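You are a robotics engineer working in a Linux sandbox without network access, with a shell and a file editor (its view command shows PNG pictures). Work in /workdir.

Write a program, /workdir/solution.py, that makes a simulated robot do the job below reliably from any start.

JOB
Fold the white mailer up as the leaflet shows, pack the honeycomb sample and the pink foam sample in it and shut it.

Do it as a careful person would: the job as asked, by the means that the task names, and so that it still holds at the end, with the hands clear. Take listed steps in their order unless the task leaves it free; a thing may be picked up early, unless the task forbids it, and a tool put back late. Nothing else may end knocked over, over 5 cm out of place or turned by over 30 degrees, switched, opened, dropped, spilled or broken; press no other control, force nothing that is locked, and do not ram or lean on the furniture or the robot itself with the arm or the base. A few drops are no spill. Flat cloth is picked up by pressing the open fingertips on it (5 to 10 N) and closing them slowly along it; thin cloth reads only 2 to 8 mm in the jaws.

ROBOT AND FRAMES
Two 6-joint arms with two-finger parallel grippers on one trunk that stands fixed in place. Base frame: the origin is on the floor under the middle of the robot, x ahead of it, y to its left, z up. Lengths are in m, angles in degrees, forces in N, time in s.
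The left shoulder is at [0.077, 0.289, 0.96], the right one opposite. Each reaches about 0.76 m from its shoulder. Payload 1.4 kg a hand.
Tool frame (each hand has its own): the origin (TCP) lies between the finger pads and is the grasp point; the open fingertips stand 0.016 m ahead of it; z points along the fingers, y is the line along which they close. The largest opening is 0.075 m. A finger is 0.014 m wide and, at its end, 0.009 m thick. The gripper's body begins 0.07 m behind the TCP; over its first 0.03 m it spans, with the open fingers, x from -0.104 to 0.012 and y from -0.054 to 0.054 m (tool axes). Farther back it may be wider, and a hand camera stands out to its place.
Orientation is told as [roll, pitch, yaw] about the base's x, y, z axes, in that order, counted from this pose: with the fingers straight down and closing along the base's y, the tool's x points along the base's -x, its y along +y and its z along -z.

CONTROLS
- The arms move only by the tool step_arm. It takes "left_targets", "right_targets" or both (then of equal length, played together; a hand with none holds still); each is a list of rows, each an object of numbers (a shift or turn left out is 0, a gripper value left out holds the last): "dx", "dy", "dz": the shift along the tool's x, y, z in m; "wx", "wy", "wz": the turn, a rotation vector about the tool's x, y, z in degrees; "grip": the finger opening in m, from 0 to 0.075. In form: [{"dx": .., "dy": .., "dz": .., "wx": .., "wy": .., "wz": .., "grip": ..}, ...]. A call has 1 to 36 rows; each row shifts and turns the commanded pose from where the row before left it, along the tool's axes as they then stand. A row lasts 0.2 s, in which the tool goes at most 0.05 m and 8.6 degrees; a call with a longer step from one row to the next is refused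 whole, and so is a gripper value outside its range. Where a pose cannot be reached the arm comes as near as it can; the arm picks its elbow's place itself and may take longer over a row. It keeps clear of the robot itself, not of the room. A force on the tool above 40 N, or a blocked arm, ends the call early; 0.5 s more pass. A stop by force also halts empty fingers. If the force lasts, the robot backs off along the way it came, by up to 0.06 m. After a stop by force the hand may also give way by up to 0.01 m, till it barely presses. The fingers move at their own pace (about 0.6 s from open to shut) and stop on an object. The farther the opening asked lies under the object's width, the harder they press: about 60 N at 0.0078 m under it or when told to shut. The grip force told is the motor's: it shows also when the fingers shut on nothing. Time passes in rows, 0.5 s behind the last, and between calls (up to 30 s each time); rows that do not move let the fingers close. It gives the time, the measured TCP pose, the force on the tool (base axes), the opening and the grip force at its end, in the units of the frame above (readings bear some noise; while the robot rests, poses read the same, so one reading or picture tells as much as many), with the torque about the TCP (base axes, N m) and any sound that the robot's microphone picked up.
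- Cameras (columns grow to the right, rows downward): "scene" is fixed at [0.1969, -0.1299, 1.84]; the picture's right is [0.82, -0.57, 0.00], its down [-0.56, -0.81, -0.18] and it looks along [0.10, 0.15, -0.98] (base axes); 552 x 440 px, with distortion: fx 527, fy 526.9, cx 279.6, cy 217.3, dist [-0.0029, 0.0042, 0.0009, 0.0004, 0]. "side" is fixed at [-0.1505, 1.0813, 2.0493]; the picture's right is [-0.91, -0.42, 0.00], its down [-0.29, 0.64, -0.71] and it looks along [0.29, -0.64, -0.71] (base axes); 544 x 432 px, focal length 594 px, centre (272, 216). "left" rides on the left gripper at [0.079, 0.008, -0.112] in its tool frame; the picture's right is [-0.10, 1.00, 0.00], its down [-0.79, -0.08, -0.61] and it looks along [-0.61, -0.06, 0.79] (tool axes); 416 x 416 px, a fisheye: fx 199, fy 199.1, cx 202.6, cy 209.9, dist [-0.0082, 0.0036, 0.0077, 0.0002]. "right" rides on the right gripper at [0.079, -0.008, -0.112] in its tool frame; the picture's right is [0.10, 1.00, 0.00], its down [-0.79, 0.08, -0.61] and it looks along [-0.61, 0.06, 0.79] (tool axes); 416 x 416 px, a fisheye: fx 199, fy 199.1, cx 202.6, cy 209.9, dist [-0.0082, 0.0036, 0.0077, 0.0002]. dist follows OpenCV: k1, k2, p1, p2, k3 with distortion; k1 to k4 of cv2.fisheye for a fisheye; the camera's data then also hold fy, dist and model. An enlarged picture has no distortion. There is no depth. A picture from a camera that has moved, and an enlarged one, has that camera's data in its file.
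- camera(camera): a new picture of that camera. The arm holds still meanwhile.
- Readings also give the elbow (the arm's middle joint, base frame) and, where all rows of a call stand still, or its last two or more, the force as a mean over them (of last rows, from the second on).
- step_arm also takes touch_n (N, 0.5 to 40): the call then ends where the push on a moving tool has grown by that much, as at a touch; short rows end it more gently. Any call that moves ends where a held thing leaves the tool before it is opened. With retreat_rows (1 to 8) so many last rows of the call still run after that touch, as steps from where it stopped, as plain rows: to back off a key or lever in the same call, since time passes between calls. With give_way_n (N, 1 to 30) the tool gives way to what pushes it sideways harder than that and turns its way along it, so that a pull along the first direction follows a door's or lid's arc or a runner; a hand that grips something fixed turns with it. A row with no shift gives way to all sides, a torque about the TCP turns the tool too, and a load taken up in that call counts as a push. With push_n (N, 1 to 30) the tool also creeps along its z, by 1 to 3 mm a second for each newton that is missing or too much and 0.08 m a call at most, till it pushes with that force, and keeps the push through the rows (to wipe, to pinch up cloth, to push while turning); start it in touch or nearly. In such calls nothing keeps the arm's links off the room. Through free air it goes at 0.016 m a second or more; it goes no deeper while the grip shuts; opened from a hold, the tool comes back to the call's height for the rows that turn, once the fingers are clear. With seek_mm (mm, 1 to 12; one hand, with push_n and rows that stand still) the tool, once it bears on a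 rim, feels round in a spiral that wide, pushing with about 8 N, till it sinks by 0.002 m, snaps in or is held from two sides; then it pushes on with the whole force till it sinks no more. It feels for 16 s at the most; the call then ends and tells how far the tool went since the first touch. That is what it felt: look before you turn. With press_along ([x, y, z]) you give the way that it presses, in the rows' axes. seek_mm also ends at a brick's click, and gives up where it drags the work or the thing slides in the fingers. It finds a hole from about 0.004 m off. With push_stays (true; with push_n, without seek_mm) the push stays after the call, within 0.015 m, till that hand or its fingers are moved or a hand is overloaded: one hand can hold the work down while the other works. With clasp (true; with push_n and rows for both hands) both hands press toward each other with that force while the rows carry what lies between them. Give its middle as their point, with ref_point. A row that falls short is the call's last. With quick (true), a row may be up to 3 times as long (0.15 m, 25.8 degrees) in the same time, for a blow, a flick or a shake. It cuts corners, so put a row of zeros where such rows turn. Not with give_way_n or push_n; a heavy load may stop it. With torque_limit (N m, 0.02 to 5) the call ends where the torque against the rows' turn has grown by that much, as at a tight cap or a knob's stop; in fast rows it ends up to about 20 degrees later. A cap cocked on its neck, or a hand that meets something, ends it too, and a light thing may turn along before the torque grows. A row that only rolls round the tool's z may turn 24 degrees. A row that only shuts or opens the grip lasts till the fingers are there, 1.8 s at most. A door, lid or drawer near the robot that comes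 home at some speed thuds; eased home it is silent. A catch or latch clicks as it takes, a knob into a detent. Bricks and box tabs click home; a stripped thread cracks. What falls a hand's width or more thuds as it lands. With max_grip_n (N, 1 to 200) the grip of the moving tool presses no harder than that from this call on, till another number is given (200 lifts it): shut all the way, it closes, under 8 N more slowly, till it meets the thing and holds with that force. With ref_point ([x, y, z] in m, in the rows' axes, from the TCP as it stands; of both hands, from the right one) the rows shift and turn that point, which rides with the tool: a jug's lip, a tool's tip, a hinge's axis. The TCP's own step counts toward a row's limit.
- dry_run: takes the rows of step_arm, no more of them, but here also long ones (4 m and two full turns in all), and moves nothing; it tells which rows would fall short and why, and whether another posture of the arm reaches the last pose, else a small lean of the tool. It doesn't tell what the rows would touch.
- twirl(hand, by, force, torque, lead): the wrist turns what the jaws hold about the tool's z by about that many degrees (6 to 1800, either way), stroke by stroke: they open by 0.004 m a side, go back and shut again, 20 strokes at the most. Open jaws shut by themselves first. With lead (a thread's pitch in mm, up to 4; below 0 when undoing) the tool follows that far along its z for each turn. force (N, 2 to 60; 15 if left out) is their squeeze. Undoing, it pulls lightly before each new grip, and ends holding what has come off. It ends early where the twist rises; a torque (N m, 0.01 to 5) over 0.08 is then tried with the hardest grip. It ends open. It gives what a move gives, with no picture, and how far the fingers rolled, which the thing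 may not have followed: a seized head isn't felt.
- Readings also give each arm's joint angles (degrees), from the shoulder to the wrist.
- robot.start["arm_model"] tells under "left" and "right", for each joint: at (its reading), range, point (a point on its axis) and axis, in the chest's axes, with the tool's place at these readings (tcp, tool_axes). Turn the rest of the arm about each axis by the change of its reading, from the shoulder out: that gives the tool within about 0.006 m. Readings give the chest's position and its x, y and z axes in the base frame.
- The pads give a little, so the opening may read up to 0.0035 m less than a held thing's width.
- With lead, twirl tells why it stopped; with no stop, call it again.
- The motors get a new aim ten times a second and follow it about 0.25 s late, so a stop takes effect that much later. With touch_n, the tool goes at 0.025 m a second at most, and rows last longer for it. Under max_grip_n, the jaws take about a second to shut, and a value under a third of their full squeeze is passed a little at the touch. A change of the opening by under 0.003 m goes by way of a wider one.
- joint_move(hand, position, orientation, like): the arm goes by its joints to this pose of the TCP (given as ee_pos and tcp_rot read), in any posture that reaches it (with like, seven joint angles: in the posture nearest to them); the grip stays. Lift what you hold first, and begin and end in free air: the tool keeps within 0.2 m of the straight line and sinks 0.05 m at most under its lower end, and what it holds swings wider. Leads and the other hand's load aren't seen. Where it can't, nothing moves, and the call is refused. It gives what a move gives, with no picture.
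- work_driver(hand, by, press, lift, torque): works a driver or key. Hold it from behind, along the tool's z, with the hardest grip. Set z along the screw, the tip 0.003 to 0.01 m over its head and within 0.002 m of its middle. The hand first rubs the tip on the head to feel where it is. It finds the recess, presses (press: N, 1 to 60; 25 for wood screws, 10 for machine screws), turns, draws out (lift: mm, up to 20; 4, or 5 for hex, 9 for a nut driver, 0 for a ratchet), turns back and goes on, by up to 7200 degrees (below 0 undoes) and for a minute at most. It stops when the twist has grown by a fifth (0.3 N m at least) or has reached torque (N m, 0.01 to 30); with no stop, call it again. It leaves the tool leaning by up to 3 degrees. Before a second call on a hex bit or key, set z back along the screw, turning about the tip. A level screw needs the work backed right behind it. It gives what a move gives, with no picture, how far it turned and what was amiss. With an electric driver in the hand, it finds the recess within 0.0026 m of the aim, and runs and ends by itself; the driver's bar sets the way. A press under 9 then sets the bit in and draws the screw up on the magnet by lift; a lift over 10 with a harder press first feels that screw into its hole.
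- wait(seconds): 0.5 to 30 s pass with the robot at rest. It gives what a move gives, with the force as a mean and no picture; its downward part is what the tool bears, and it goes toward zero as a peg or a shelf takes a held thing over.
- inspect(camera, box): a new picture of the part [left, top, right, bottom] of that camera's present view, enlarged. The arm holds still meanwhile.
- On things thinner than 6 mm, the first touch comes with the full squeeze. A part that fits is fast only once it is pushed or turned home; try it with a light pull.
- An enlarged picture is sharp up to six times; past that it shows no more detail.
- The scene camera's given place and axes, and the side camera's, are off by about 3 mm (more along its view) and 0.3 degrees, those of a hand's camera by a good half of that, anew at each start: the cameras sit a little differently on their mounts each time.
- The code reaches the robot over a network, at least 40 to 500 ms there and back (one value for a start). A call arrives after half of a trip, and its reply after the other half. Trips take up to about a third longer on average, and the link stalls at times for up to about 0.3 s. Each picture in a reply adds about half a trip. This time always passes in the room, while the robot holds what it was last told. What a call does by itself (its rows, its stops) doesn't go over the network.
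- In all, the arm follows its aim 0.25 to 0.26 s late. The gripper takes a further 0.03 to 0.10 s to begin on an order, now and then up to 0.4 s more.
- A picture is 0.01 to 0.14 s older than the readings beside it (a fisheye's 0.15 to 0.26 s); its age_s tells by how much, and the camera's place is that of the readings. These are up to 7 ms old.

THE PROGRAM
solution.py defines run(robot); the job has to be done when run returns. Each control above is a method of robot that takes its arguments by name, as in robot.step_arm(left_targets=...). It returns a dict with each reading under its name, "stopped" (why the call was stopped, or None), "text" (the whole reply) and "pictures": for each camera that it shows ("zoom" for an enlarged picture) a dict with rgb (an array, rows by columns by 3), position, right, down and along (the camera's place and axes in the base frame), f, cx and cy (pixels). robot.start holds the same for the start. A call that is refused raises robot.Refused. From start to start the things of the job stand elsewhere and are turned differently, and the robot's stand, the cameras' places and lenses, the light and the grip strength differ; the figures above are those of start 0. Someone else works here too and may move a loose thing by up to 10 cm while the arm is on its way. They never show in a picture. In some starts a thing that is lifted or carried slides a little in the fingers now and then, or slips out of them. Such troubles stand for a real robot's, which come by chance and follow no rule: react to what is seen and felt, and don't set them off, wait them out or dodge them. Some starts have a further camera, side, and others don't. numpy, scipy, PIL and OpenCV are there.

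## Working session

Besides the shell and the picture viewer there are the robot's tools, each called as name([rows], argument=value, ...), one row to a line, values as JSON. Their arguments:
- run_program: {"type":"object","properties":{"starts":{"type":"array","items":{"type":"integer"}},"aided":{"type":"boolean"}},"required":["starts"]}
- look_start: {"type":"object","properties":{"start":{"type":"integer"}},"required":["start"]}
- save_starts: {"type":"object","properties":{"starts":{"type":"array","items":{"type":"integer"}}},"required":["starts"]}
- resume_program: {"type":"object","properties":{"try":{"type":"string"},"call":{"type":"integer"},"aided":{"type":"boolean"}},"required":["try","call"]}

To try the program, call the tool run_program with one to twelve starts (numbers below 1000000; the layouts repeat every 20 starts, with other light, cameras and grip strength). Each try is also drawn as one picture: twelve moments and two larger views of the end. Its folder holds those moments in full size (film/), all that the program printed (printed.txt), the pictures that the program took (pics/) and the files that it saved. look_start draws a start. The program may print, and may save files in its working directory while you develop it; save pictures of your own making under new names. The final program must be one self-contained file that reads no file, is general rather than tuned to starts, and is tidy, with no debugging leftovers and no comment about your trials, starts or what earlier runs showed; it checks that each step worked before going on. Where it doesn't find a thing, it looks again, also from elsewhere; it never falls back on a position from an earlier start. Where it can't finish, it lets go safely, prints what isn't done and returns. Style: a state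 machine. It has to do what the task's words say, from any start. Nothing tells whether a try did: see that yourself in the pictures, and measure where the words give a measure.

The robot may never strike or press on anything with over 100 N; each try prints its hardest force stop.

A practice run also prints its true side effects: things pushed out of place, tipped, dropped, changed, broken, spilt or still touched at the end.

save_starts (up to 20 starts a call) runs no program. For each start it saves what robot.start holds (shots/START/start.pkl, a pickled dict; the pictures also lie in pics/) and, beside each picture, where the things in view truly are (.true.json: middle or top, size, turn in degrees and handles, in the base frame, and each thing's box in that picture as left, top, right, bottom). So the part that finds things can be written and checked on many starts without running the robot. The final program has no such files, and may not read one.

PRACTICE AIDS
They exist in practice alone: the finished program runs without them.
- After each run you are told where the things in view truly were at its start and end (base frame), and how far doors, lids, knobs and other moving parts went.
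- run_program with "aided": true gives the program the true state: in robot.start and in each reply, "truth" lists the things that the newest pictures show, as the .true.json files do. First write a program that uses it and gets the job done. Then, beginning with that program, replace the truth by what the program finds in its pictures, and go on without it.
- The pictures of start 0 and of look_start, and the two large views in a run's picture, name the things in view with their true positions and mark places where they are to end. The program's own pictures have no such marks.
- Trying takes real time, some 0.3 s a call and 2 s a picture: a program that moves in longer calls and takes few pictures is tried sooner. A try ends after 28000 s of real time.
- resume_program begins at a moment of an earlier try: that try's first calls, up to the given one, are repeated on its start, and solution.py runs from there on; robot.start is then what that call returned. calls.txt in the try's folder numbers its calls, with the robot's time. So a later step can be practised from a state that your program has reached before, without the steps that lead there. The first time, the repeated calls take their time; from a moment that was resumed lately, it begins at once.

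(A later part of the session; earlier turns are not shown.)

```bash
cd /workdir && wc -l src/*.py && cat src/e_job.py
```

```text
  185 src/a_base.py
  278 src/b_see.py
  306 src/c_arm.py
   96 src/d_eyes.py
  794 src/e_job.py
  123 src/z_dev.py
 1782 total
# ---------------------------------------------------------------- the job

STEPS = {                               # the states in their order, each with the folds that it may change
    'survey': '', 'calibrate rough': '', 'make_room honeycomb': '', 'make_room foam': '', 'place_blank': '',
    'calibrate fine': '', 'lift_back': 'base back', 'tip_blank': 'base back', 'fold_front': 'base front back',
    'fold_back': 'base back',
    'fold_ears left': 'front back left_front_ear left_back_ear',
    'fold_ears right': 'front back right_front_ear right_back_ear',
    'fold_side left': 'back left_outer left_top left_inner',
    'fold_side right': 'right_outer right_top right_inner',
    'pack honeycomb': '', 'check_packed honeycomb': '', 'pack foam': '', 'check_packed foam': '',
    'fold_tuck': 'tuck', 'fold_wing right': 'tuck right_wing', 'fold_wing left': 'tuck left_wing',
    'shut_lid': 'lid tuck'}
NEXT, AGAIN = 'next', 'again'
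MOST_VISITS = 7
PLACE_FOR_SIDES = 0.38, 0.19, -85       # x, y and yaw at which both arms reach all that they need to
PLACE_FOR_PACKING = 0.38, 0.10, -85
PLACE_FOR_CLOSING = 0.375, 0.115, -85
CREASE_TIME = 12                        # s for which a fold is held so that it sets
LOOKOUTS = {'left': [(0.30, 0.42, 0.95), (0.30, 0.24, 0.98), (0.33, 0.10, 0.98)],
            'right': [(0.27, -0.17, 0.95), (0.33, -0.13, 0.99), (0.24, -0.23, 0.98)]}
SIGHTING_POSES = {                      # u, v, z, spin, to_u, to_v
    'left': [(-180, 60, 120, -40, -10, -10), (-50, 130, 50, -80, 20, 10), (-10, -10, 80, 60, 0, 30),
             (-190, -10, 120, 90, 50, 0), (-170, 10, 80, 70, 40, 30), (-30, -50, 120, 40, -10, 30),
             (-20, 130, 120, -70, -10, 10), (-80, 150, 80, -80, 60, 30)],
    'right': [(220, -30, 120, -10, -10, -10), (180, 70, 50, -10, -60, 30), (150, 130, 50, 50, -30, 30),
              (100, -50, 120, 90, 10, 20), (180, -40, 120, 90, -60, 10), (80, 10, 60, 30, 10, 30),
              (60, -20, 80, -50, -20, 30), (170, 30, 50, -60, -40, -10)]}
STACK = {'honeycomb': 2.8, 'foam': 20.8}    # height of each sample's underside in the mailer
CLOSING = [(0, 61, 0, 0.02), (3, 75, 0.06, 0.06), (7, 90, 0.14, 0.1), (12, 100, 0.28, 0.13), (19, 106, 0.32, 0.16),
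           (26, 112, 0.2, 0.17), (33, 118, 0.14, 0.18), (41, 123, 0.12, 0.19), (48, 126, 0.12, 0.19),
           (54, 126, 0.13, 0.18), (60, 124, 0.15, 0.17), (65, 120, 0.2, 0.16),
           (70, 115, 0.2, 0.14)]        # angles of the lid and the tuck, and the moments that they need


def steps_from(state):
    return list(STEPS)[list(STEPS).index(state):]


def closing_stations(lid, tuck):
    """A lid that is part of the way down is kept there till its tuck is folded under."""
    if lid < 15:
        return CLOSING
    under = min(lid, 48), 124, 0.05, 0.19
    return [*np.linspace((lid, tuck, 0, 0.02), under, 7), *(station for station in CLOSING if station[0] > under[0])]


def near(pose, place, mm, degrees):
    return norm(pose[:2] - place[:2]) < mm / 1000 and abs(pose[2] - place[2]) < degrees


def sample_rim(pose, margin=0):
    half_u, half_v = SAMPLE_HALF + margin
    return Frame(pose).point(rim_of(oblong(-half_u, half_u, -half_v, half_v), 12)[0])


def blank_covers(place, points, margin):
    spots = Frame(place).local(points)[..., :2]
    return np.any([((spots > np.min(panel.outline, 0) - margin) & (spots < np.max(panel.outline, 0) + margin)).all(-1)
                   for panel in PANELS.values()], 0)


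def table_grid(xs, ys):
    return np.array([[(x, y, TABLE) for y in ys] for x in xs])


class Hands:
    """The moves that the states share."""

    def __init__(self, robot):
        self.rig = Rig(robot)
        self.arms, self.move = self.rig.arms, self.rig.move
        self.eyes = Eyes(self.rig)
        self.box = Mailer(PLACE_FOR_SIDES)
        self.folds = self.box.folds
        self.views, self.table_end, self.place_for_walls = [], None, None

    def look(self, **expected):
        """Measures the mailer anew; the folds that were worked on are given with the angles expected."""
        self.folds.update(expected)
        self.rig.wait(0.5)
        self.eyes.measure(self.box, list(expected))

    def home(self, *hands):
        spots = {hand: self.box.way((SIDE[hand] * 230, -10, 130), lean(0, -SIDE[hand] * 25, 5)) for hand in hands}
        self.rig.move_both({hand: [spot, spot.opened(0)] for hand, spot in spots.items()}, **BRISK)

    def press(self, hand, spot, force):
        self.move(hand, spot.raised(55), spot.raised(6), **BRISK)
        self.move(hand, spot.pressing(3), spot.pushing(self.box.R @ force), step=8)

    def unpress(self, hand, spot):
        self.move(hand, spot.pressing(3), spot.raised(2), spot.raised(30), **BRISK)

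    def hold_flap(self):
        spot = self.box.way((146, 5, 6), lean(0, -35, 0), 0)
        self.press('right', spot, (0, 0, -14))
        return spot

    def fingertip(self, hand, p):
        """The shut fingers at a point, leaning as far as the reach demands."""
        direction, distance = self.arms[hand].bearing(p)
        return way(p, turn(z=direction) @ turn(y=-interp(distance, [0.3, 0.58, 0.68], [0, 35, 52])) @ FINGERS_DOWN, 0)

    def drag(self, place):
        """Slides the blank with a fingertip on each side flap."""
        def finger(hand, pose):
            return self.fingertip(hand, Frame(pose).point((SIDE[hand] * 135, interp(self.box.pose[0], [0.25, 0.4], [40, 10]), 4)))
        way_left = 1.15 * (place - self.box.pose)       # the card slips a little under the fingers
        count = int(max(norm(way_left[:2]) / 0.008, abs(way_left[2]) / 3)) + 1
        stations = [{hand: finger(hand, self.box.pose + way_left * k / count) for hand in HANDS} for k in range(count + 2)]
        self.rig.move_both({hand: [w.raised(66), w.raised(11)] for hand, w in stations[0].items()}, **BRISK)
        self.rig.move_both({hand: [w.raised(2), w.pressing(9)] for hand, w in stations[0].items()}, step=8)
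        self.rig.move_both({hand: [a[hand].pushing(4.5 * unit(b[hand].p - a[hand].p) - 9 * UP)
                                   for a, b in zip(stations, stations[1:])] for hand in HANDS})
        ends = {hand: way(self.arms[hand].tip()[0], w.R) for hand, w in stations[count].items()}
        self.rig.move_both({hand: [w.pressing(7), w.raised(4), w.raised(50)] for hand, w in ends.items()})
        self.box.place(place)
        self.home(*HANDS)
        self.look()

    def meet_edge(self, hand, spot, along, force):
        """Sets the shut fingers down at a spot beside a cut edge and slides them against it."""
        arm, start = self.arms[hand], spot.moved(-0.005 * along)
        down = 4 * UP * (spot.p[2] < TABLE + 0.001)
        self.move(hand, start.raised(50), start.raised(16), **BRISK)
        self.move(hand, start.raised(5), step=3)
        self.rig.settle(hand, 1)
        self.move(hand, start.raised(-1), start.raised(-1).pushing(-down), step=4)
        for _ in range(5):
            before = arm.tip()[0]
            self.move(hand, way(before + 0.002 * along, spot.R).pushing(force * along - 0.875 * down), step=2)
            if (arm.tip()[0] - before) @ along < 0.001:
                if (spot.p - arm.tip()[0]) @ along < 0.001:
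                    break
                force += 1.5
        return arm.tip()[0]

    def lift_by_edge(self, hand, panel, point, hinge, folds_at, axes_at, angles, forces):
        """Swings a flat panel up by friction: the fingers press its cut edge toward the hinge and go along the arc.
        The forces are for meeting the edge, for holding on to it and for lifting."""
        box, (meet, hold, lift) = self.box, forces

        def edge(angle):
            return on(panel, folds_at(angle), *point, -0.5)

        def at(angle, share=1):
            force = hold * unit(hinge - edge(angle)) + inward(panel, folds_at(angle)) * interp(angle, [0, 14], [0, lift])
            return box.way(edge(angle) + offset, axes_at(angle), 0, force * share)
        first, last = angles
        along = unit((hinge - edge(first)) * [1, 1, 0])
        spot = edge(first) - 7 * along - UP * min(edge(first)[2], 10)
        offset = box.local(self.meet_edge(hand, box.way(spot, axes_at(first), 0), box.R @ along, meet)) - edge(first)
        self.move(hand, *(at(a) for a in np.r_[first:first + 18:3, first + 18:last:5, last]))
        self.move(hand, *(at(a, interp(a, [45, 80], [0, 0.8])) for a in range(last - 10, 34, -10)))
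        return at(40, 0)

    def front_grip(self, hand, angle=90, grip=0):
        u, R = (55, lean(90, -30, 0)) if hand == 'right' else (-50, lean(-90, 28, 0))
        return self.box.way(on('front', {'front': angle}, u, -82), turn(x=90 - angle) @ R, grip)

    def pinch_front(self, hand, angle, gap):
        around = self.front_grip(hand, min(self.folds['front'], 90), gap)
        self.move(hand, around.backed(70), **BRISK)
        self.rig.settle(hand, 3)
        self.move(hand, around, step=12)
        self.move(hand, around.opened(12), self.front_grip(hand, angle), step=2, rest=3)
        if not 0.5 < self.arms[hand].opening < 6:
            raise Trouble('the front wall is not in the jaws')

    def hold_front(self, hand, place=None, angle=90, gap=45):
        """Pinches the front wall, carries the mailer to a place and holds it down."""
        self.pinch_front(hand, angle, gap)
        if place is not None:
            self.box.place(place)
            self.move(hand, self.front_grip(hand, angle).pressing(1), step=10, swing=3)
            self.rig.settle(hand)
        self.move(hand, self.front_grip(hand, angle).pressing(9))
        self.folds['front'] = angle
        self.home(OTHER[hand])
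        self.look()

    def let_go(self, hand, gap, back):
        """Eases off, opens the jaws and draws them back from what they held."""
        arm = self.arms[hand]
        held = way(*arm.tip(arm.wanted))
        self.move(hand, held, held.opened(gap), rest=3)
        self.move(hand, held.backed(back))
        self.home(hand)

    def bring_to(self, place, mm=25, degrees=6):
        if not near(self.box.pose, place, mm, degrees):
            hand = 'left' if self.box.pose[1] > 0.1 else 'right'
            self.hold_front(hand, place, gap=32)
            self.let_go(hand, 30, 70)
            self.look()

    def riding(self, hand):
        """A function that moves the mailer's model along with the hand that holds it."""
        (p0, R0), pose = self.arms[hand].tip(), self.box.pose

        def ride():
            p, R = self.arms[hand].tip()
            spin = np.degrees(rotvec(R @ R0.T)[2])
            self.box.place([*(p[:2] + turn(z=spin)[:2, :2] @ (pose[:2] - p0[:2])), pose[2] + spin])
        return ride

    def hold_for_side(self, holder):
        """Holds the mailer down by the lid or by the finished side wall."""
        def lid_grip(angle, grip=0):
            return self.box.way(on('lid', {'back': angle}, 70, 155), turn(x=angle - 90) @ lean(90, -58, 0), grip)
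        if holder == 'right':
            around = lid_grip(self.folds['back'] + self.folds['lid'] / 2, 55)
            self.move(holder, around.backed(110), **BRISK)
            self.move(holder, around, step=15)
            self.move(holder, around.opened(10), around.opened(0), rest=3)
            self.move(holder, around.opened(0).pressing(3), lid_grip(90).pressing(4), step=5)
            self.move(holder, lid_grip(90).pressing(9))
        else:
            self.move(holder, self.side_grip(holder, 30, 40).backed(70), **BRISK)
            self.move(holder, self.side_grip(holder, 30, 40), step=12)
            self.move(holder, self.side_grip(holder, 30, 0), rest=4)
            self.move(holder, self.side_grip(holder, 30).pressing(8))
        if not 0.5 < self.arms[holder].opening < 14:
            raise Trouble('the mailer is not in the jaws')
        self.look(back=88)

    def lift_side_flap(self, hand):
        """Breaks the side flap's crease, so that it stays up at a slant."""
        box, s = self.box, SIDE[hand]
        outer, top, inner = (f'{hand}_{part}' for part in ('outer', 'top', 'inner'))
        for attempt in range(4):
            if on(inner, self.folds, s * 222, 0)[2] > 58:
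                return
            if attempt == 3:
                raise Trouble('the side flap does not stay up')
            bent, first = dict(self.folds), max(self.folds[outer], 0)
            end = self.lift_by_edge(
                hand, inner, (s * 222, -22), np.array([s * 98.4, -22, 0]),
                lambda a: {outer: a} | {name: bent[name] + interp(a - first, [0, 14], [0, 6]) for name in (top, inner)},
                lambda a: lean(0, 0, interp(a, [10, 70], [0, 22])), (first, 85), (4, 3, 1.3))
            self.move(hand, end._replace(R=box.R @ lean(0, 0, 22)).moved(box.R @ [s * 0.03, 0, 0]))
            self.look(**{outer: 40, top: 3, inner: 0})

    def roll_inner_wall(self, hand):
        """Stands the side flap up and, with the jaws astride it, rolls its inner wall over the ears."""
        s, box = SIDE[hand], self.box
        mirror = np.array([-s, 1, 1])

        def axes(slant):
            return turn(y=s * slant) @ lean(0, 0, 28)

        def at(roll):
            slant, top = interp(roll, [0, 60, 120], [40, 30, 0]), min(90, roll * 0.85)
            back = np.array([-cosd(roll), 0, sind(roll)])
            touch = (np.array([-98.4 + 6.8 * sind(top), -10, 60.2 + 6.8 * cosd(top)])
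                     + 20 * np.array([sind(roll), 0, cosd(roll)]) + back * interp(roll, [0, 50], [6, 1.4]))
            force = -unit(back + UP * interp(roll, [0, 60, 120], [0, 0.3, 1])) * interp(roll, [0, 20, 100], [2, 4, 4.5])
            return box.way((touch - 21 * np.array([cosd(slant), 0, sind(slant)])) * mirror, axes(slant), 42, force * mirror)
        if self.folds[f'{hand}_top'] + self.folds[f'{hand}_inner'] < 70:
            first, way_in = 0, ((235, 45, 35, 0), (195, 50, 35, 0), (160, 70, 40, 0), (130, 88, 45, 0), (114, 92, 45, 0))
        else:       # the flap has been rolled before, and hangs over the ears
            first, way_in = 110, ((200, 80, 45, 64), (142, 53, 45, 64), (119, 59, 45, 60), (82, 55, 25, 48))
        self.move(hand, *(box.way((s * u, -10, z), axes(slant), grip) for u, z, slant, grip in way_in))
        self.move(hand, *(at(roll) for roll in range(first, 121, 10)), step=5)
        self.rig.wait(8)

    def side_grip(self, hand, z, grip=None, push=0, u=95):
        return self.box.way((SIDE[hand] * u, -12 + interp(z, [20, 48], [0, 2]), z), lean(0, 0, 28), grip,
                            (0, 0.3 * push, -push))

    def latch(self, hand, squeezes):
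        """Squeezes the rolled wall and strokes it down till its tab clicks into the slot."""
        for squeeze in squeezes:
            self.move(hand, self.side_grip(hand, 24))
            self.move(hand, self.side_grip(hand, 24, squeeze), rest=5)
            for z, push in ((22, 5), (20, 9), (18, 12), (15, 14)):
< truncated lines 286-524 >
....look(base=0, front=85, back=32)
        return AGAIN

    def fold_back(self):
        """Pushes the lid from behind till the back wall is folded far over."""
        box, first = self.box, self.folds['back']
        if first > 70:
            return NEXT
        hold = self.hold_flap()
        self.look(base=0)

        def at(angle, gap=0):
            folds = {'back': angle, 'lid': interp(angle, [first, 95], [0, 12]), 'tuck': interp(angle, [first, 95], [0, 4])}
            touch = on('tuck', folds, 20, interp(angle, [70, 105], [264.5, 245]), -HALF_CARD)
            beside = 0, interp(angle, [30, 70, 100, 140], [3, 7, 7, 3]) + gap, interp(angle, [70, 90, 110, 140], [-16, -6, 0, 1])
            return box.way(touch + beside, lean(interp(angle, [50, 90], [45, 0]), 0, interp(angle, [50, 90], [20, 0])), 0,
                           inward('tuck', folds) * interp(angle, [first, 95], [0, 1.6]))
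        self.move('left', box.way((-170, 100, 230), lean(0, 10, 10)), box.way((-20, 170, 240), lean(0, 0, 15)),
                  at(first, 15).raised(45), at(first, 15), **BRISK)
        self.move('left', *(at(a) for a in np.r_[first:136:5, 138]))
        self.rig.wait(CREASE_TIME)
        self.move('left', *(at(a, (130 - a) / 3).pushing((0, 0, 0)) for a in range(130, 69, -10)))
        self.move('left', box.way((20, 135, 215), lean(0, 0, 20)), box.way((-190, 125, 190), lean(0, 10, 15)), **BRISK)
        self.unpress('right', hold)
        self.home(*HANDS)
        self.look(back=81)
        return AGAIN

    def fold_ears(self, hand):
        """Folds this side's ears in with a fingertip, while the other hand holds the front wall."""
        box, s = self.box, SIDE[hand]
        walls = [wall for wall in ('back', 'front') if self.folds[f'{hand}_{wall}_ear'] < 58]
        if not walls:
            return NEXT
        self.hold_front(OTHER[hand], None if near(box.pose, PLACE_FOR_SIDES, 15, 4) else PLACE_FOR_SIDES)
        for wall in walls:
            ear, end, R = f'{hand}_{wall}_ear', 1 if wall == 'back' else -1, lean(-s * 60, -s * 30, 20)

            def at(angle, gap=0):
                folds = {ear: angle, 'front': 90,
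                         'back': interp(angle, [0, 15, 60, 100, 140], [self.folds['back'], 92, 90, 84, 80])}
                way_in = inward(ear, folds)
                tip = (on(ear, folds, s * 129, end * 65.5) - way_in * (9 + gap)) * [1, 1, 0] + 14 * UP
                axes = R if wall == 'back' else lean(-s * 60, -s * 30, interp(angle, [60, 130], [20, 3]))
                return box.way(tip, axes, 0, way_in * [1, 1, 0] * interp(angle, [0, 12], [0, 1.8]) * (gap == 0))
            first = max(self.folds[ear], 0)
            self.move(hand, box.way((s * 190, end * 72, 50), R, 0), box.way((s * 160, end * 72, 16), R), at(first, 10), **BRISK)
            self.move(hand, *(at(a) for a in np.r_[first:135:10, 140]), step=10)
            self.rig.wait(CREASE_TIME)
            self.move(hand, *(at(a, (140 - a) / 10) for a in range(130, 69, -10)), box.way((s * 150, end * 25, 30), R))
        self.home(hand)
        self.let_go(OTHER[hand], 40, 70)
        self.look(**{f'{hand}_{wall}_ear': 82 for wall in walls}, front=85, back=self.folds['back'])
        return AGAIN

    def fold_side(self, hand):
        """Lifts a side flap, rolls it over the ears and latches it, while the other hand holds the mailer."""
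        holder, (outer, top, inner) = OTHER[hand], (f'{hand}_{part}' for part in ('outer', 'top', 'inner'))
        standing = self.folds[outer] > 80 and self.folds[top] + self.folds[inner] > 150
        if standing and (self.rig.clicks or self.tries > 3):
            return NEXT
        self.rig.clicks, release = 0, (50, 110) if holder == 'right' else (40, 70)
        self.bring_to(PLACE_FOR_SIDES)
        self.hold_for_side(holder)
        if standing:
            self.move(hand, self.side_grip(hand, 40, 34).backed(70), **BRISK)
        else:
            self.lift_side_flap(hand)
            self.roll_inner_wall(hand)
        self.move(hand, self.side_grip(hand, 40, 34, 2, 91), self.side_grip(hand, 24, 34, 2, 91), step=4)
        self.latch(hand, (8.3, 9.2))
        if not self.rig.clicks:     # a front wall that leans out holds the tab up with its ear
            self.move(hand, self.side_grip(hand, 24, 8.6), rest=5)
            self.let_go(holder, *release)
            self.pinch_front(holder, 89, 40)
            self.move(holder, self.front_grip(holder, 89).pressing(9))
            self.latch(hand, (8.6, 7.5, 9.2))
            release = 40, 70
        self.let_go(hand, 40, 70)
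        self.let_go(holder, *release)
        self.look(**{outer: 90, top: 82, inner: 98}, back=87)
        return AGAIN

    def packed_pose(self):
        return np.array([*self.box.point((0, 5, 0))[:2], self.box.pose[2]])

    def pack(self, name):
        """Lays a sample into the mailer."""
        self.bring_to(PLACE_FOR_PACKING, 12, 4)
        pose = self.find_sample(name)
        if pose is None:
            return NEXT
        if not self.choose_grasp(pose, self.packed_pose(), STACK[name]):
            self.set_aside(name, pose, lambda goal: False)
            return AGAIN
        return NEXT if self.carry(name, pose, self.packed_pose(), STACK[name]) else AGAIN

    def check_packed(self, name):
        """Looks into the mailer: the sample must lie clear of where the wings and the tuck will go."""
        goal, above = self.packed_pose(), self.over_mailer(30).opened(63)
        beside = self.box.way((170, -40, 110), lean(70, -30, 5))
        if norm(self.arms['right'].tip()[0] - above.p) > 0.1:
            self.move('right', beside, **BRISK)
        self.move('right', above, rest=5)
        probes = sample_probes([self.eyes.hand('right')], name, STACK[name])
        pose, score = search(probes, goal, (0.036, 0.06, 42), (0.006, 0.006, 6))
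        u, v, _ = self.box.local(sample_rim(pose)).T
        if score > 0.3 and (np.abs(u).max() > 80 or v.min() < -41) and self.tries < 5:
            top = self.sample_grip(np.r_[pose[:2], goal[2]], STACK[name] + SAMPLE_HEIGHT[name] - 6, (0, 20))
            self.slide(top.opened(0), np.r_[(goal - pose)[:2], 0])
            return AGAIN
        self.move('right', beside, **BRISK)
        self.home('right')
        self.look()
        return NEXT if score > 0.3 else f'pack {name}'

    def fold_tuck(self):
        """Twists the tuck over with the open jaws astride it."""
        box = self.box
        if self.folds['tuck'] > (46 if self.tries < 3 else 35):
            return NEXT
        self.hold_front('left', PLACE_FOR_CLOSING, 85, 32)
        first, back = max(self.folds['tuck'], 0), self.folds['back']

        def at(angle, grip=None, moment=0):
            R = turn(x=back - 90 + angle) @ lean(90, -interp(angle, [0, 60], [72, 86]), 0) @ turn(z=139)
            tip = on('tuck', {'back': back, 'tuck': angle}, 64, 209.9 + interp(angle, [0, 110], [29, 32]))
            return box.way(tip + 2.5 * R[:, 0], R, grip, (0, 10 * moment, 0), (moment, 0, 0))
        self.move('right', at(first, 48).backed(80), at(first).backed(50), **BRISK)
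        self.rig.settle('right', 3)
        self.move('right', at(first), step=15)
        self.move('right', at(first, 22), rest=3)
        self.move('right', *(at(a, moment=interp(a, [0, 15, 40, 110], [0, 0.22, 0.14, 0.2])) for a in np.r_[first + 5:116:5]),
                  swing=4)
        self.rig.wait(CREASE_TIME)
        self.move('right', *(at(a) for a in range(115, 66, -6)))
        self.let_go('right', 40, 60)
        self.let_go('left', 30, 70)
        self.look(tuck=60)
        return AGAIN

    def fold_wing(self, hand):
        """Sweeps a wing round with one finger and clamps it flat against the lid, so that it stays upright."""
        box, s, wing = self.box, SIDE[hand], f'{hand}_wing'
        if self.folds[wing] > (86 if self.tries < 4 else 80):
            return NEXT
        self.hold_front(OTHER[hand], None if near(box.pose, PLACE_FOR_CLOSING, 15, 4) else PLACE_FOR_CLOSING, 90, 32)
        ride, upright = self.riding(OTHER[hand]), turn(x=self.folds['back'] - 90)

        def at(out, ahead, grip, force=(0, 0), spin=0):
            ride()
            R = upright @ turn(z=-s * spin) @ lean(90, 55 if hand == 'left' else -78, 0)
            tip = on('lid', self.folds, s * (87.2 + out), 163, ahead) + R[:, 1] * np.sign(R[1, 1]) * (grip / 2 + 4.5)
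            return box.way(tip, R, grip, upright @ [s * force[0], -force[1], 0])
        sweep = {0: (35, -10, 64, (0, 0.5), 4), 14: (35, 2, 64, (0, 2), 4), 30: (35, 13, 64, (0, 2.5), 4),
                 48: (32, 23, 64, (-0.5, 2.2), 4), 65: (24, 31, 64, (-1, 1.2), 3), 85: (12, 35, 64, (-1.5, 0.5), 2),
                 100: (0, 35, 64, (-2, 0)), 115: (-12, 32, 64, (-2, -0.7)), 125: (-18, 28, 42, (-2, -0.5)),
                 145: (-28, 24, 36, (-1.5, 0))}
        self.move(hand, at(85, 0, 64), at(85, -35, 64, spin=4), at(35, -35, 64, spin=4), **BRISK)
        self.rig.settle(hand)
        self.rig.follow(hand, lambda angle: at(*sweep[angle]), sweep, 6, 4)
        self.move(hand, at(-28, 13, 14, (-1, 0)), step=3)
        self.rig.wait(CREASE_TIME)
        self.move(hand, *(at(out, 28, 32) for out in (-26, -6, 14, 40)), step=4)
        self.move(hand, at(70, 28, 32), **BRISK)
        self.home(hand)
        self.let_go(OTHER[hand], 30, 70)
        self.look(**{wing: 93}, tuck=self.folds['tuck'])
        return AGAIN

    def shut_lid(self):
        """With a finger behind the mailer as a stop, steers the tuck in behind the front wall and presses the lid home."""
        box, first = self.box, self.folds['lid']
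        if first > (85 if self.tries < 3 else 78):
            return NEXT
        if first < 15:
            self.bring_to(PLACE_FOR_CLOSING)

        def stop(z, gap=0):
            return box.way((60, 61.5 + gap, z + 5), lean(0, -53, -6), 0)

        def steer(station, gap=0):
            lid, tuck, *moments = station
            folds = {'back': interp(lid, [0, 12], [85, 91]), 'lid': lid, 'tuck': tuck}
            touch, slant = on('tuck', folds, 52, 238.9, -HALF_CARD), interp(lid, [0, 25, 50], [12, 14, 28])
            levers = [(on('tuck', folds | {name: folds[name] + 1}, 52, 238.9, -HALF_CARD) - touch)[1:] / np.radians(1000)
                      for name in ('lid', 'tuck')]
            grip = 40 if lid < 45 else 33
            tip = touch - gap * inward('tuck', folds) + turn(x=slant)[:, 1] * (grip / 2 + interp(lid, [0, 15], [4, 0]))
            return box.way(tip, lean(-90, 8, slant), grip, np.r_[0, np.linalg.solve(levers, moments)])

        def press(lid, grip, push=0):
            slant = interp(lid, [72, 77, 88], [18, 8, 18])
            tip = on('lid', {'back': 91, 'lid': lid}, 52, 180, -HALF_CARD) - turn(x=slant)[:, 1] * grip / 2
            return box.way(tip, lean(-90, 8, slant), grip).pressing(push)
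        behind = box.way((160, 85, 70), lean(0, -45, 5), 0)
        self.move('right', behind, stop(20, 14), stop(8, 14), **BRISK)
        self.rig.settle('right')
        self.move('right', stop(5), step=5)
        self.rig.settle('right')
        self.move('right', stop(0).pressing(3), stop(0).pressing(10), step=4)
        self.look()
        slack = 0.6 * max(box.local(self.arms['right'].tip()[0])[1] - 60, 0)
        box.place([*box.point((0, slack, 0))[:2], box.pose[2]])     # the mailer will slide up to the stop
        self.move('left', box.way((-170, 0, 215), lean(-60, 20, 15)), **BRISK)
        if first < 68:
            stations = closing_stations(first, self.folds['tuck'])
            self.move('left', steer(stations[0], 35), steer(stations[0], 10), **BRISK)
            self.rig.settle('left')
            self.rig.follow('left', steer, stations, 9, 5)
        else:
            self.move('left', press(73, 60).raised(50), press(73, 60), **BRISK)
        for station in ((73, 33, 3), (77, 60, 3), (82, 60, 4), (88, 60, 5), (91, 60, 8), (92, 60, 12)):
            self.move('left', press(*station), step=4)
        self.move('left', press(92, 44, 12), press(92, 32, 12), rest=4)
        self.rig.wait(CREASE_TIME)
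        self.move('left', press(92, 50, 12), rest=3)
        self.move('left', press(90, 50).raised(2), press(90, 50).raised(60), step=5)
        self.move('right', stop(0).pressing(3), stop(4, 5), stop(20, 14), behind)
        self.home(*HANDS)
        self.look(lid=90, tuck=90, back=90, front=88)
        return AGAIN

    def back_off(self, back):
        """Sets a sample down, lets go of whatever is held and takes both hands clear, over the top of the lid."""
        self.rig.restart()
        for hand, arm in self.arms.items():
            if arm.opening > 45 and arm.squeeze > 5:
                p, R = arm.tip()
                self.move(hand, way([*p[:2], min(p[2], TABLE + 0.02)], R), step=6)
            if arm.opening > 1:
                self.rig.grip(hand, min(arm.opening + (9 if arm.opening > 45 else 25), 75))
        for hand, arm in self.arms.items():
            clear = way(*arm.tip()).raised(3).backed(back)
            self.move(hand, clear, step=10)
            u, v, z = self.box.local(clear.p)
            if SIDE[hand] * u < 200:
                self.move(hand, clear.raised(max(220 - z, 0)),
                          self.box.way((SIDE[hand] * 230, v, 220), lean(0, -SIDE[hand] * 25, 5)), **BRISK)
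            self.home(hand)

    def recover(self, state):
        """Clears the hands and finds the mailer again, from other places if need be. Returns whether it was found."""
        for back, height in ((70, 0), (20, 45), (0, -30)):
            try:
                self.back_off(back)
                self.rig.move_both({hand: [way(*arm.tip(arm.wanted)).raised(height)] for hand, arm in self.arms.items()})
                self.look(**{name: self.folds[name] for name in STEPS[state].split()})
                return True
            except Trouble as trouble:
                print(f'recovering from {state}: {trouble}')
        return False

    def step(self, state):
        """Runs a state and returns the one to follow, or None at the end."""
        self.visits[state] += 1
        self.tries = self.visits[state]
        name, *arguments = state.split()
        try:
            if self.tries > 1:
                self.rig.resend()
            outcome = getattr(self, name)(*arguments)
        except Trouble as trouble:
            print(f'{state}: {trouble}')
            if not self.eyes.rounds:
                return 'survey'
            if not self.recover(state):
                self.visits[state] = MOST_VISITS
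            return state
        if outcome == NEXT:
            return next(iter(steps_from(state)[1:]), None)
        return state if outcome == AGAIN else outcome


def run(robot):
    job, state = Job(robot), 'survey'
    while state and job.visits[state] < MOST_VISITS:
        state = job.step(state)
    print('Not done: ' + ', '.join(steps_from(state)) if state else 'The mailer is folded, packed and shut.')
```

```bash
cd /workdir && sed -n 284,526p src/e_job.py
```

```text
        self.move(hand, self.side_grip(hand, 24))

    def find_sample(self, name):
        """Looks for a sample on the table, from one place after another."""
        for lookout in LOOKOUTS['right']:
            self.move('right', way(lookout, FINGERS_DOWN, 75), rest=5, **BRISK)
            self.views = [self.eyes.hand('right'), self.eyes.overhead()]
            pose, score = max((search(sample_probes([view], name, 0), (0.42, 0, 0), (0.27, 0.47, 89), (0.015, 0.015, 15))
                               for view in self.views), key=lambda found: found[1])
            if score > 0.42 and self.table_seen(sample_rim(pose, 20)).mean() > 0.35:
                return pose
        return None

    def table_seen(self, points):
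        return np.max([view.read(view.maps['table'], view.project(points)) for view in self.views], 0) > 0.5

    @staticmethod
    def sample_grip(pose, floor, grasp):
        """In the mailer, the hand leans a little away from the lid."""
        spin, slant = grasp
        away = 9 if floor else 0
        return Frame(pose + [0, 0, spin]).way((0, 0, floor + 5 + away / 3), turn(x=away) @ lean(90, -slant, 0))

    def choose_grasp(self, pose, goal, floor):
        """A spin and slant with which the right hand can take a sample up and set it down, keeping over the table."""
        for slant in (30, 20, 10, 40, 0, -10, -20):
            for spin in (0, 180):
                ends = self.sample_grip(pose, 0, (spin, slant)), self.sample_grip(goal, floor, (0, slant))
                bulk = np.vstack([end.p + HAND_TIPS @ end.R.T for end in ends])
                if (((bulk[:, 0] < 0.3) | (bulk[:, 1] > self.table_end + 0.02)).all()
                        and self.arms['right'].reaches([ends[0].raised(80), ends[0], ends[1].raised(70), ends[1]])):
                    return spin, slant
        return None

    def over_mailer(self, slant):
        return self.sample_grip(np.r_[self.box.point((0, -9, 0))[:2], self.box.pose[2]], 88, (0, slant))

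    def carry(self, name, pose, goal, floor):
        """Takes a sample to a goal, unless it turns out to have been moved or slips out of the jaws."""
        arm, grasp = self.arms['right'], self.choose_grasp(pose, goal, floor)
        self.move('right', self.sample_grip(pose, 0, grasp).opened(75).raised(110), **BRISK)
        self.move('right', self.sample_grip(pose, 0, grasp).raised(45), rest=5)
        seen, score = search(sample_probes([self.eyes.hand('right')], name, 0), pose, (0.03, 0.03, 20), (0.006, 0.006, 6))
        if score < 0.35 or not near(seen, pose, 20, 15):
            self.move('right', self.sample_grip(pose, 0, grasp).raised(110), **BRISK)
            return False
        take, put = self.sample_grip(seen, 0, grasp), self.sample_grip(goal, floor, (0, grasp[1]))
        above = self.over_mailer(grasp[1]) if floor else put.raised(35)
        beside = Frame(goal).point((180, -40, 0)) if floor else (take.p + put.p) / 2
        between = self.sample_grip(np.r_[beside[:2], arm.bearing(beside)[0] - 180], 0, (0, grasp[1]))
        between = between.raised(95 if floor else 35)
        self.move('right', take.raised(25))
        self.rig.settle('right')
        self.move('right', take, step=6)
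        self.rig.settle('right')
        self.rig.grip('right', 0, 15)
        for target in (take.raised(35), between, above, put):
            if 46 < arm.opening < 60:
                self.move('right', target, step=6 if target is put else 15)
                self.rig.settle('right', 2)
        self.rig.grip('right', 63)
        end = way(*arm.tip(arm.wanted))
        self.move('right', above if norm(end.p - put.p) < 0.001 else end.raised(35), step=10, rest=5)
        return True

    def slide(self, first, shift):
        """Slides a sample with a fingertip on it."""
        drag = 3 * unit(shift) - 5 * UP
        self.move('right', first.raised(90), **BRISK)
        self.press('right', first, (0, 0, -5))
        self.move('right', first.pushing(drag), first.moved(shift).pushing(drag), step=8)
        end = way(*self.arms['right'].tip())
        self.move('right', end.pressing(3), end.raised(2), end.raised(90))

    def set_aside(self, name, pose, unfit):
        """Moves a sample to the nearest free part of the table from which it can be packed."""
        if not self.choose_grasp(pose, np.array([0.38, -0.2, -150]), 0):
            top = Frame(pose).point((0, 0, SAMPLE_HEIGHT[name] + 2))
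            self.slide(self.fingertip('right', top), 0.07 * unit(np.r_[[0.42, -0.2] - pose[:2], 0]))
            return
        goals = [np.array([x, y, yaw]) for x in np.arange(0.28, 0.53, 0.02) for y in np.arange(-0.34, -0.05, 0.02)
                 for yaw in (-180, -150, -120, -90)]
        for goal in sorted(goals, key=lambda goal: norm(goal[:2] - pose[:2])):
            room = np.vstack([sample_rim(goal, margin) for margin in (-15, 10, 35)])
            free = self.table_seen(room) | (np.abs(Frame(pose).local(room)[:, :2]) < SAMPLE_HALF + 18).all(1)
            if (free.all() and not unfit(goal) and self.choose_grasp(pose, goal, 0)
                    and self.choose_grasp(goal, np.array(PLACE_FOR_PACKING), 3)):
                self.carry(name, pose, goal, 0)
                return
        raise Trouble(f'there is no free place for the {name} sample')


class Job(Hands):
    """Each state either finds its step done, or works on it, looks, and asks to be entered again."""

    def __init__(self, robot):
        super().__init__(robot)
        self.visits, self.tries = Counter(), 0

    def survey(self):
        """Clears the view and finds the flat blank."""
        self.rig.restart()
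        p, R = self.arms['right'].tip()
        self.move('right', way([min(p[0], 0.23) if p[1] < -0.25 else p[0], p[1], max(p[2], 0.95)], R), **BRISK)
        self.move('right', way([0.23, -0.17, 0.95], FINGERS_DOWN), **BRISK)
        for lookout in LOOKOUTS['left']:
            self.move('left', way(lookout, FINGERS_DOWN), rest=5, **BRISK)
            self.views = [self.eyes.overhead(), self.eyes.hand('left'), self.eyes.hand('right')]
            for view in self.views:
                pose, score = search(mailer_probes([view], self.box), (0.38, 0.15, -90), (0.2, 0.3, 64), (0.02, 0.02, 8))
                if score > 0.5:
                    self.box.place(pose)
                    self.choose_place()
                    return NEXT
        return AGAIN

    def choose_place(self):
        """The blank must lie with its base on the table, its lid short of what stands behind, and within reach."""
        self.views, xs = self.views[:1], np.arange(0.1, 0.7, 0.004)
        edge = xs[self.table_seen(table_grid(xs, np.arange(-0.3, 0.6, 0.01))).mean(1) > 0.08].min(initial=0.3)
        lane = table_grid(xs, np.arange(0.12, 0.3, 0.01))
        free = self.table_seen(lane) | blank_covers(self.box.pose, lane, 10)
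        depth = xs[(xs > 0.53) & (free.mean(1) < 0.8)].min(initial=0.7)
        self.place_for_walls = np.array([np.clip(depth - 0.29, max(edge + 0.06, 0.29), 0.35), 0.18, -81])

    def calibrate(self, kind):
        """Shows the blank to each hand's camera from several poses."""
        count, clearance = (4, 20) if kind == 'rough' else (8, 0)
        stage, sightings = Frame(self.place_for_walls), []
        park = {hand: [stage.way((s * 250, -10, 150), lean(0, -s * 20, 5), 0)] for hand, s in SIDE.items()}
        self.rig.move_both(park, **BRISK)
        for hand in HANDS:
            for pose in SIGHTING_POSES[hand][:count]:
                self.move(hand, stage.way(pose[:3], lean(*pose[3:])).raised(clearance), rest=5, **BRISK)
                sightings.append(self.eyes.sight(hand, self.box))
            self.move(hand, *park[hand], **BRISK)
        sightings = [sighting for sighting in sightings if sighting]
        if len(sightings) < 2 * count - 2 or not self.eyes.calibrate(self.box, sightings):
            return 'survey'
        self.eyes.align_scene(self.box)
        return NEXT

    def make_room(self, name):
        """Sets a sample aside if the blank or the hands need its place."""
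        def in_the_way(pose, margin=0):
            rim = sample_rim(pose, margin)
            on_the_way = np.linspace(self.box.pose, self.place_for_walls, 5)
            return (any(blank_covers(place, rim, 30).any() for place in (self.place_for_walls, PLACE_FOR_SIDES))
                    or any(blank_covers(place, rim, 3).any() for place in on_the_way))
        pose = self.find_sample(name)
        if pose is None:
            return AGAIN
        ys = np.arange(-0.6, -0.1, 0.01)
        self.table_end = ys[self.table_seen(table_grid(np.arange(0.33, 0.55, 0.02), ys)).mean(0) > 0.4].min(initial=-0.2)
        if not in_the_way(pose):
            return NEXT
        self.set_aside(name, pose, lambda goal: in_the_way(goal, 10))
        return AGAIN

    def place_blank(self):
        if near(self.box.pose, self.place_for_walls, 9 if self.tries < 4 else 16, 3):
            return NEXT
        self.drag(self.place_for_walls)
        return AGAIN

    def lift_back(self):
        """Breaks the back crease, so that the lid stays up at a slant."""
        if self.folds['back'] > 33:
            return NEXT
        if not near(self.box.pose, self.place_for_walls, 25, 6):
            self.drag(self.place_for_walls)
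        hold = self.box.way((30, 5, 6), lean(70, -30, 28), 0)
        self.press('right', hold, (-2, 3, -14))
        self.look()
        first, reach = max(self.folds['back'], 0), interp(self.box.pose[0], [0.33, 0.37], [0, 7])
        end = self.lift_by_edge(
            'left', 'left_wing', (-107, 197.6), np.array([-30, 51, 0]),
            lambda a: {'back': a, 'lid': interp(a - first, [0, 16, 100], [0, 11, 10]),
                       'left_wing': interp(a - first, [0, 12], [0, 3])},
            lambda a: lean(0, 0, interp(a, [0, 30, 70], [reach, 5, 0])), (first, 90), (6, 6, 2.2))
        self.move('left', end.moved(self.box.R @ [0, 0.012, 0.015]), self.box.way((-150, 130, 170), lean()),
                  self.box.way((-190, 60, 170), lean()))
        self.unpress('right', hold)
        self.move('right', self.box.way((150, -20, 110), lean(45, -30, 10)), **BRISK)
        self.home(*HANDS)
        self.look(back=42, base=0)
        return AGAIN

    def tip_blank(self):
        """Presses a back ear down, so that the blank rocks on to its lid and the front wall stands in the air."""
        box, back = self.box, self.folds['back']
        if self.folds['base'] + self.folds['front'] > 30:
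            return NEXT
        self.move('left', box.way((-150, 60, 110), lean()), **BRISK)
        self.move('left', *(box.way(on('left_back_ear', {'back': a}, -125, 92, 5), lean())
                            for a in (back + 20, back, back - 10, back - 20, 5)), step=10)
        self.move('left', box.way((-125, 92, 170), lean()), box.way((-200, 70, 170), lean(0, 15, 0)))
        self.home('left')
        self.look(base=back, back=back)
        return AGAIN

    def fold_front(self):
        """Pinches the front wall, stands the base on the table again and folds the wall far over."""
        box, tilt, angle = self.box, self.folds['base'], self.folds['base'] + self.folds['front']
        if self.folds['front'] > 72:
            return NEXT
        if angle < 30:
            return 'tip_blank'
        slant = interp(box.pose[0], [0.29, 0.35], [20, 32])

        def at(tilt, angle, grip=0, push=0, moment=0):
            crease = on('base', {'base': tilt}, 40, -51.5)
            tip = on('front', {'base': tilt, 'front': angle - tilt}, 40, -85.5)
            return box.way(tip, turn(x=90 - max(angle, 65)) @ lean(-90, slant), grip, -push * UP,
                           np.cross(crease - tip, -push * UP) / 1000 - [moment, 0, 0])
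        around, pinched, low = at(tilt, angle, 60), max(angle, 65), max(tilt - 6, 0)
        around = around.moved(box.R @ turn(x=90 - pinched) @ [0, -0.005, 0])
        self.move('left', box.way((-170, -40, 190), lean(-30, 20, 10)), around.backed(75), **BRISK)
        self.move('left', around, step=10)
        self.move('left', at(max(tilt - 2, 0), (angle + pinched) / 2, 20), at(low, pinched, push=2), step=4, rest=3)
        if not 0.5 < self.arms['left'].opening < 6:
            raise Trouble('the front wall is not in the jaws')
        for share, step in ((0.25, 10), (0.5, 10), (0.75, 3), (1, 3)):
            self.move('left', at(low * (1 - share), pinched + (90 - pinched) * share, push=3, moment=0.25), step=step)
        self.move('left', *(at(0, a, push=interp(a, [125, 147], [4, 9]), moment=interp(a, [125, 147], [0.25, 0.45]))
                            for a in (*range(95, 146, 5), 147)))
        self.rig.wait(CREASE_TIME)
        self.move('left', *(at(0, a, push=2) for a in range(145, 84, -5)))
        hold = self.hold_flap()
        self.let_go('left', 30, 60)
        self.unpress('right', hold)
        self.home('right')
        self.look(base=0, front=85, back=32)
        return AGAIN

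    def fold_back(self):
        """Pushes the lid from behind till the back wall is folded far over."""
        box, first = self.box, self.folds['back']
        if first > 70:
            return NEXT
        hold = self.hold_flap()
        self.look(base=0)
```

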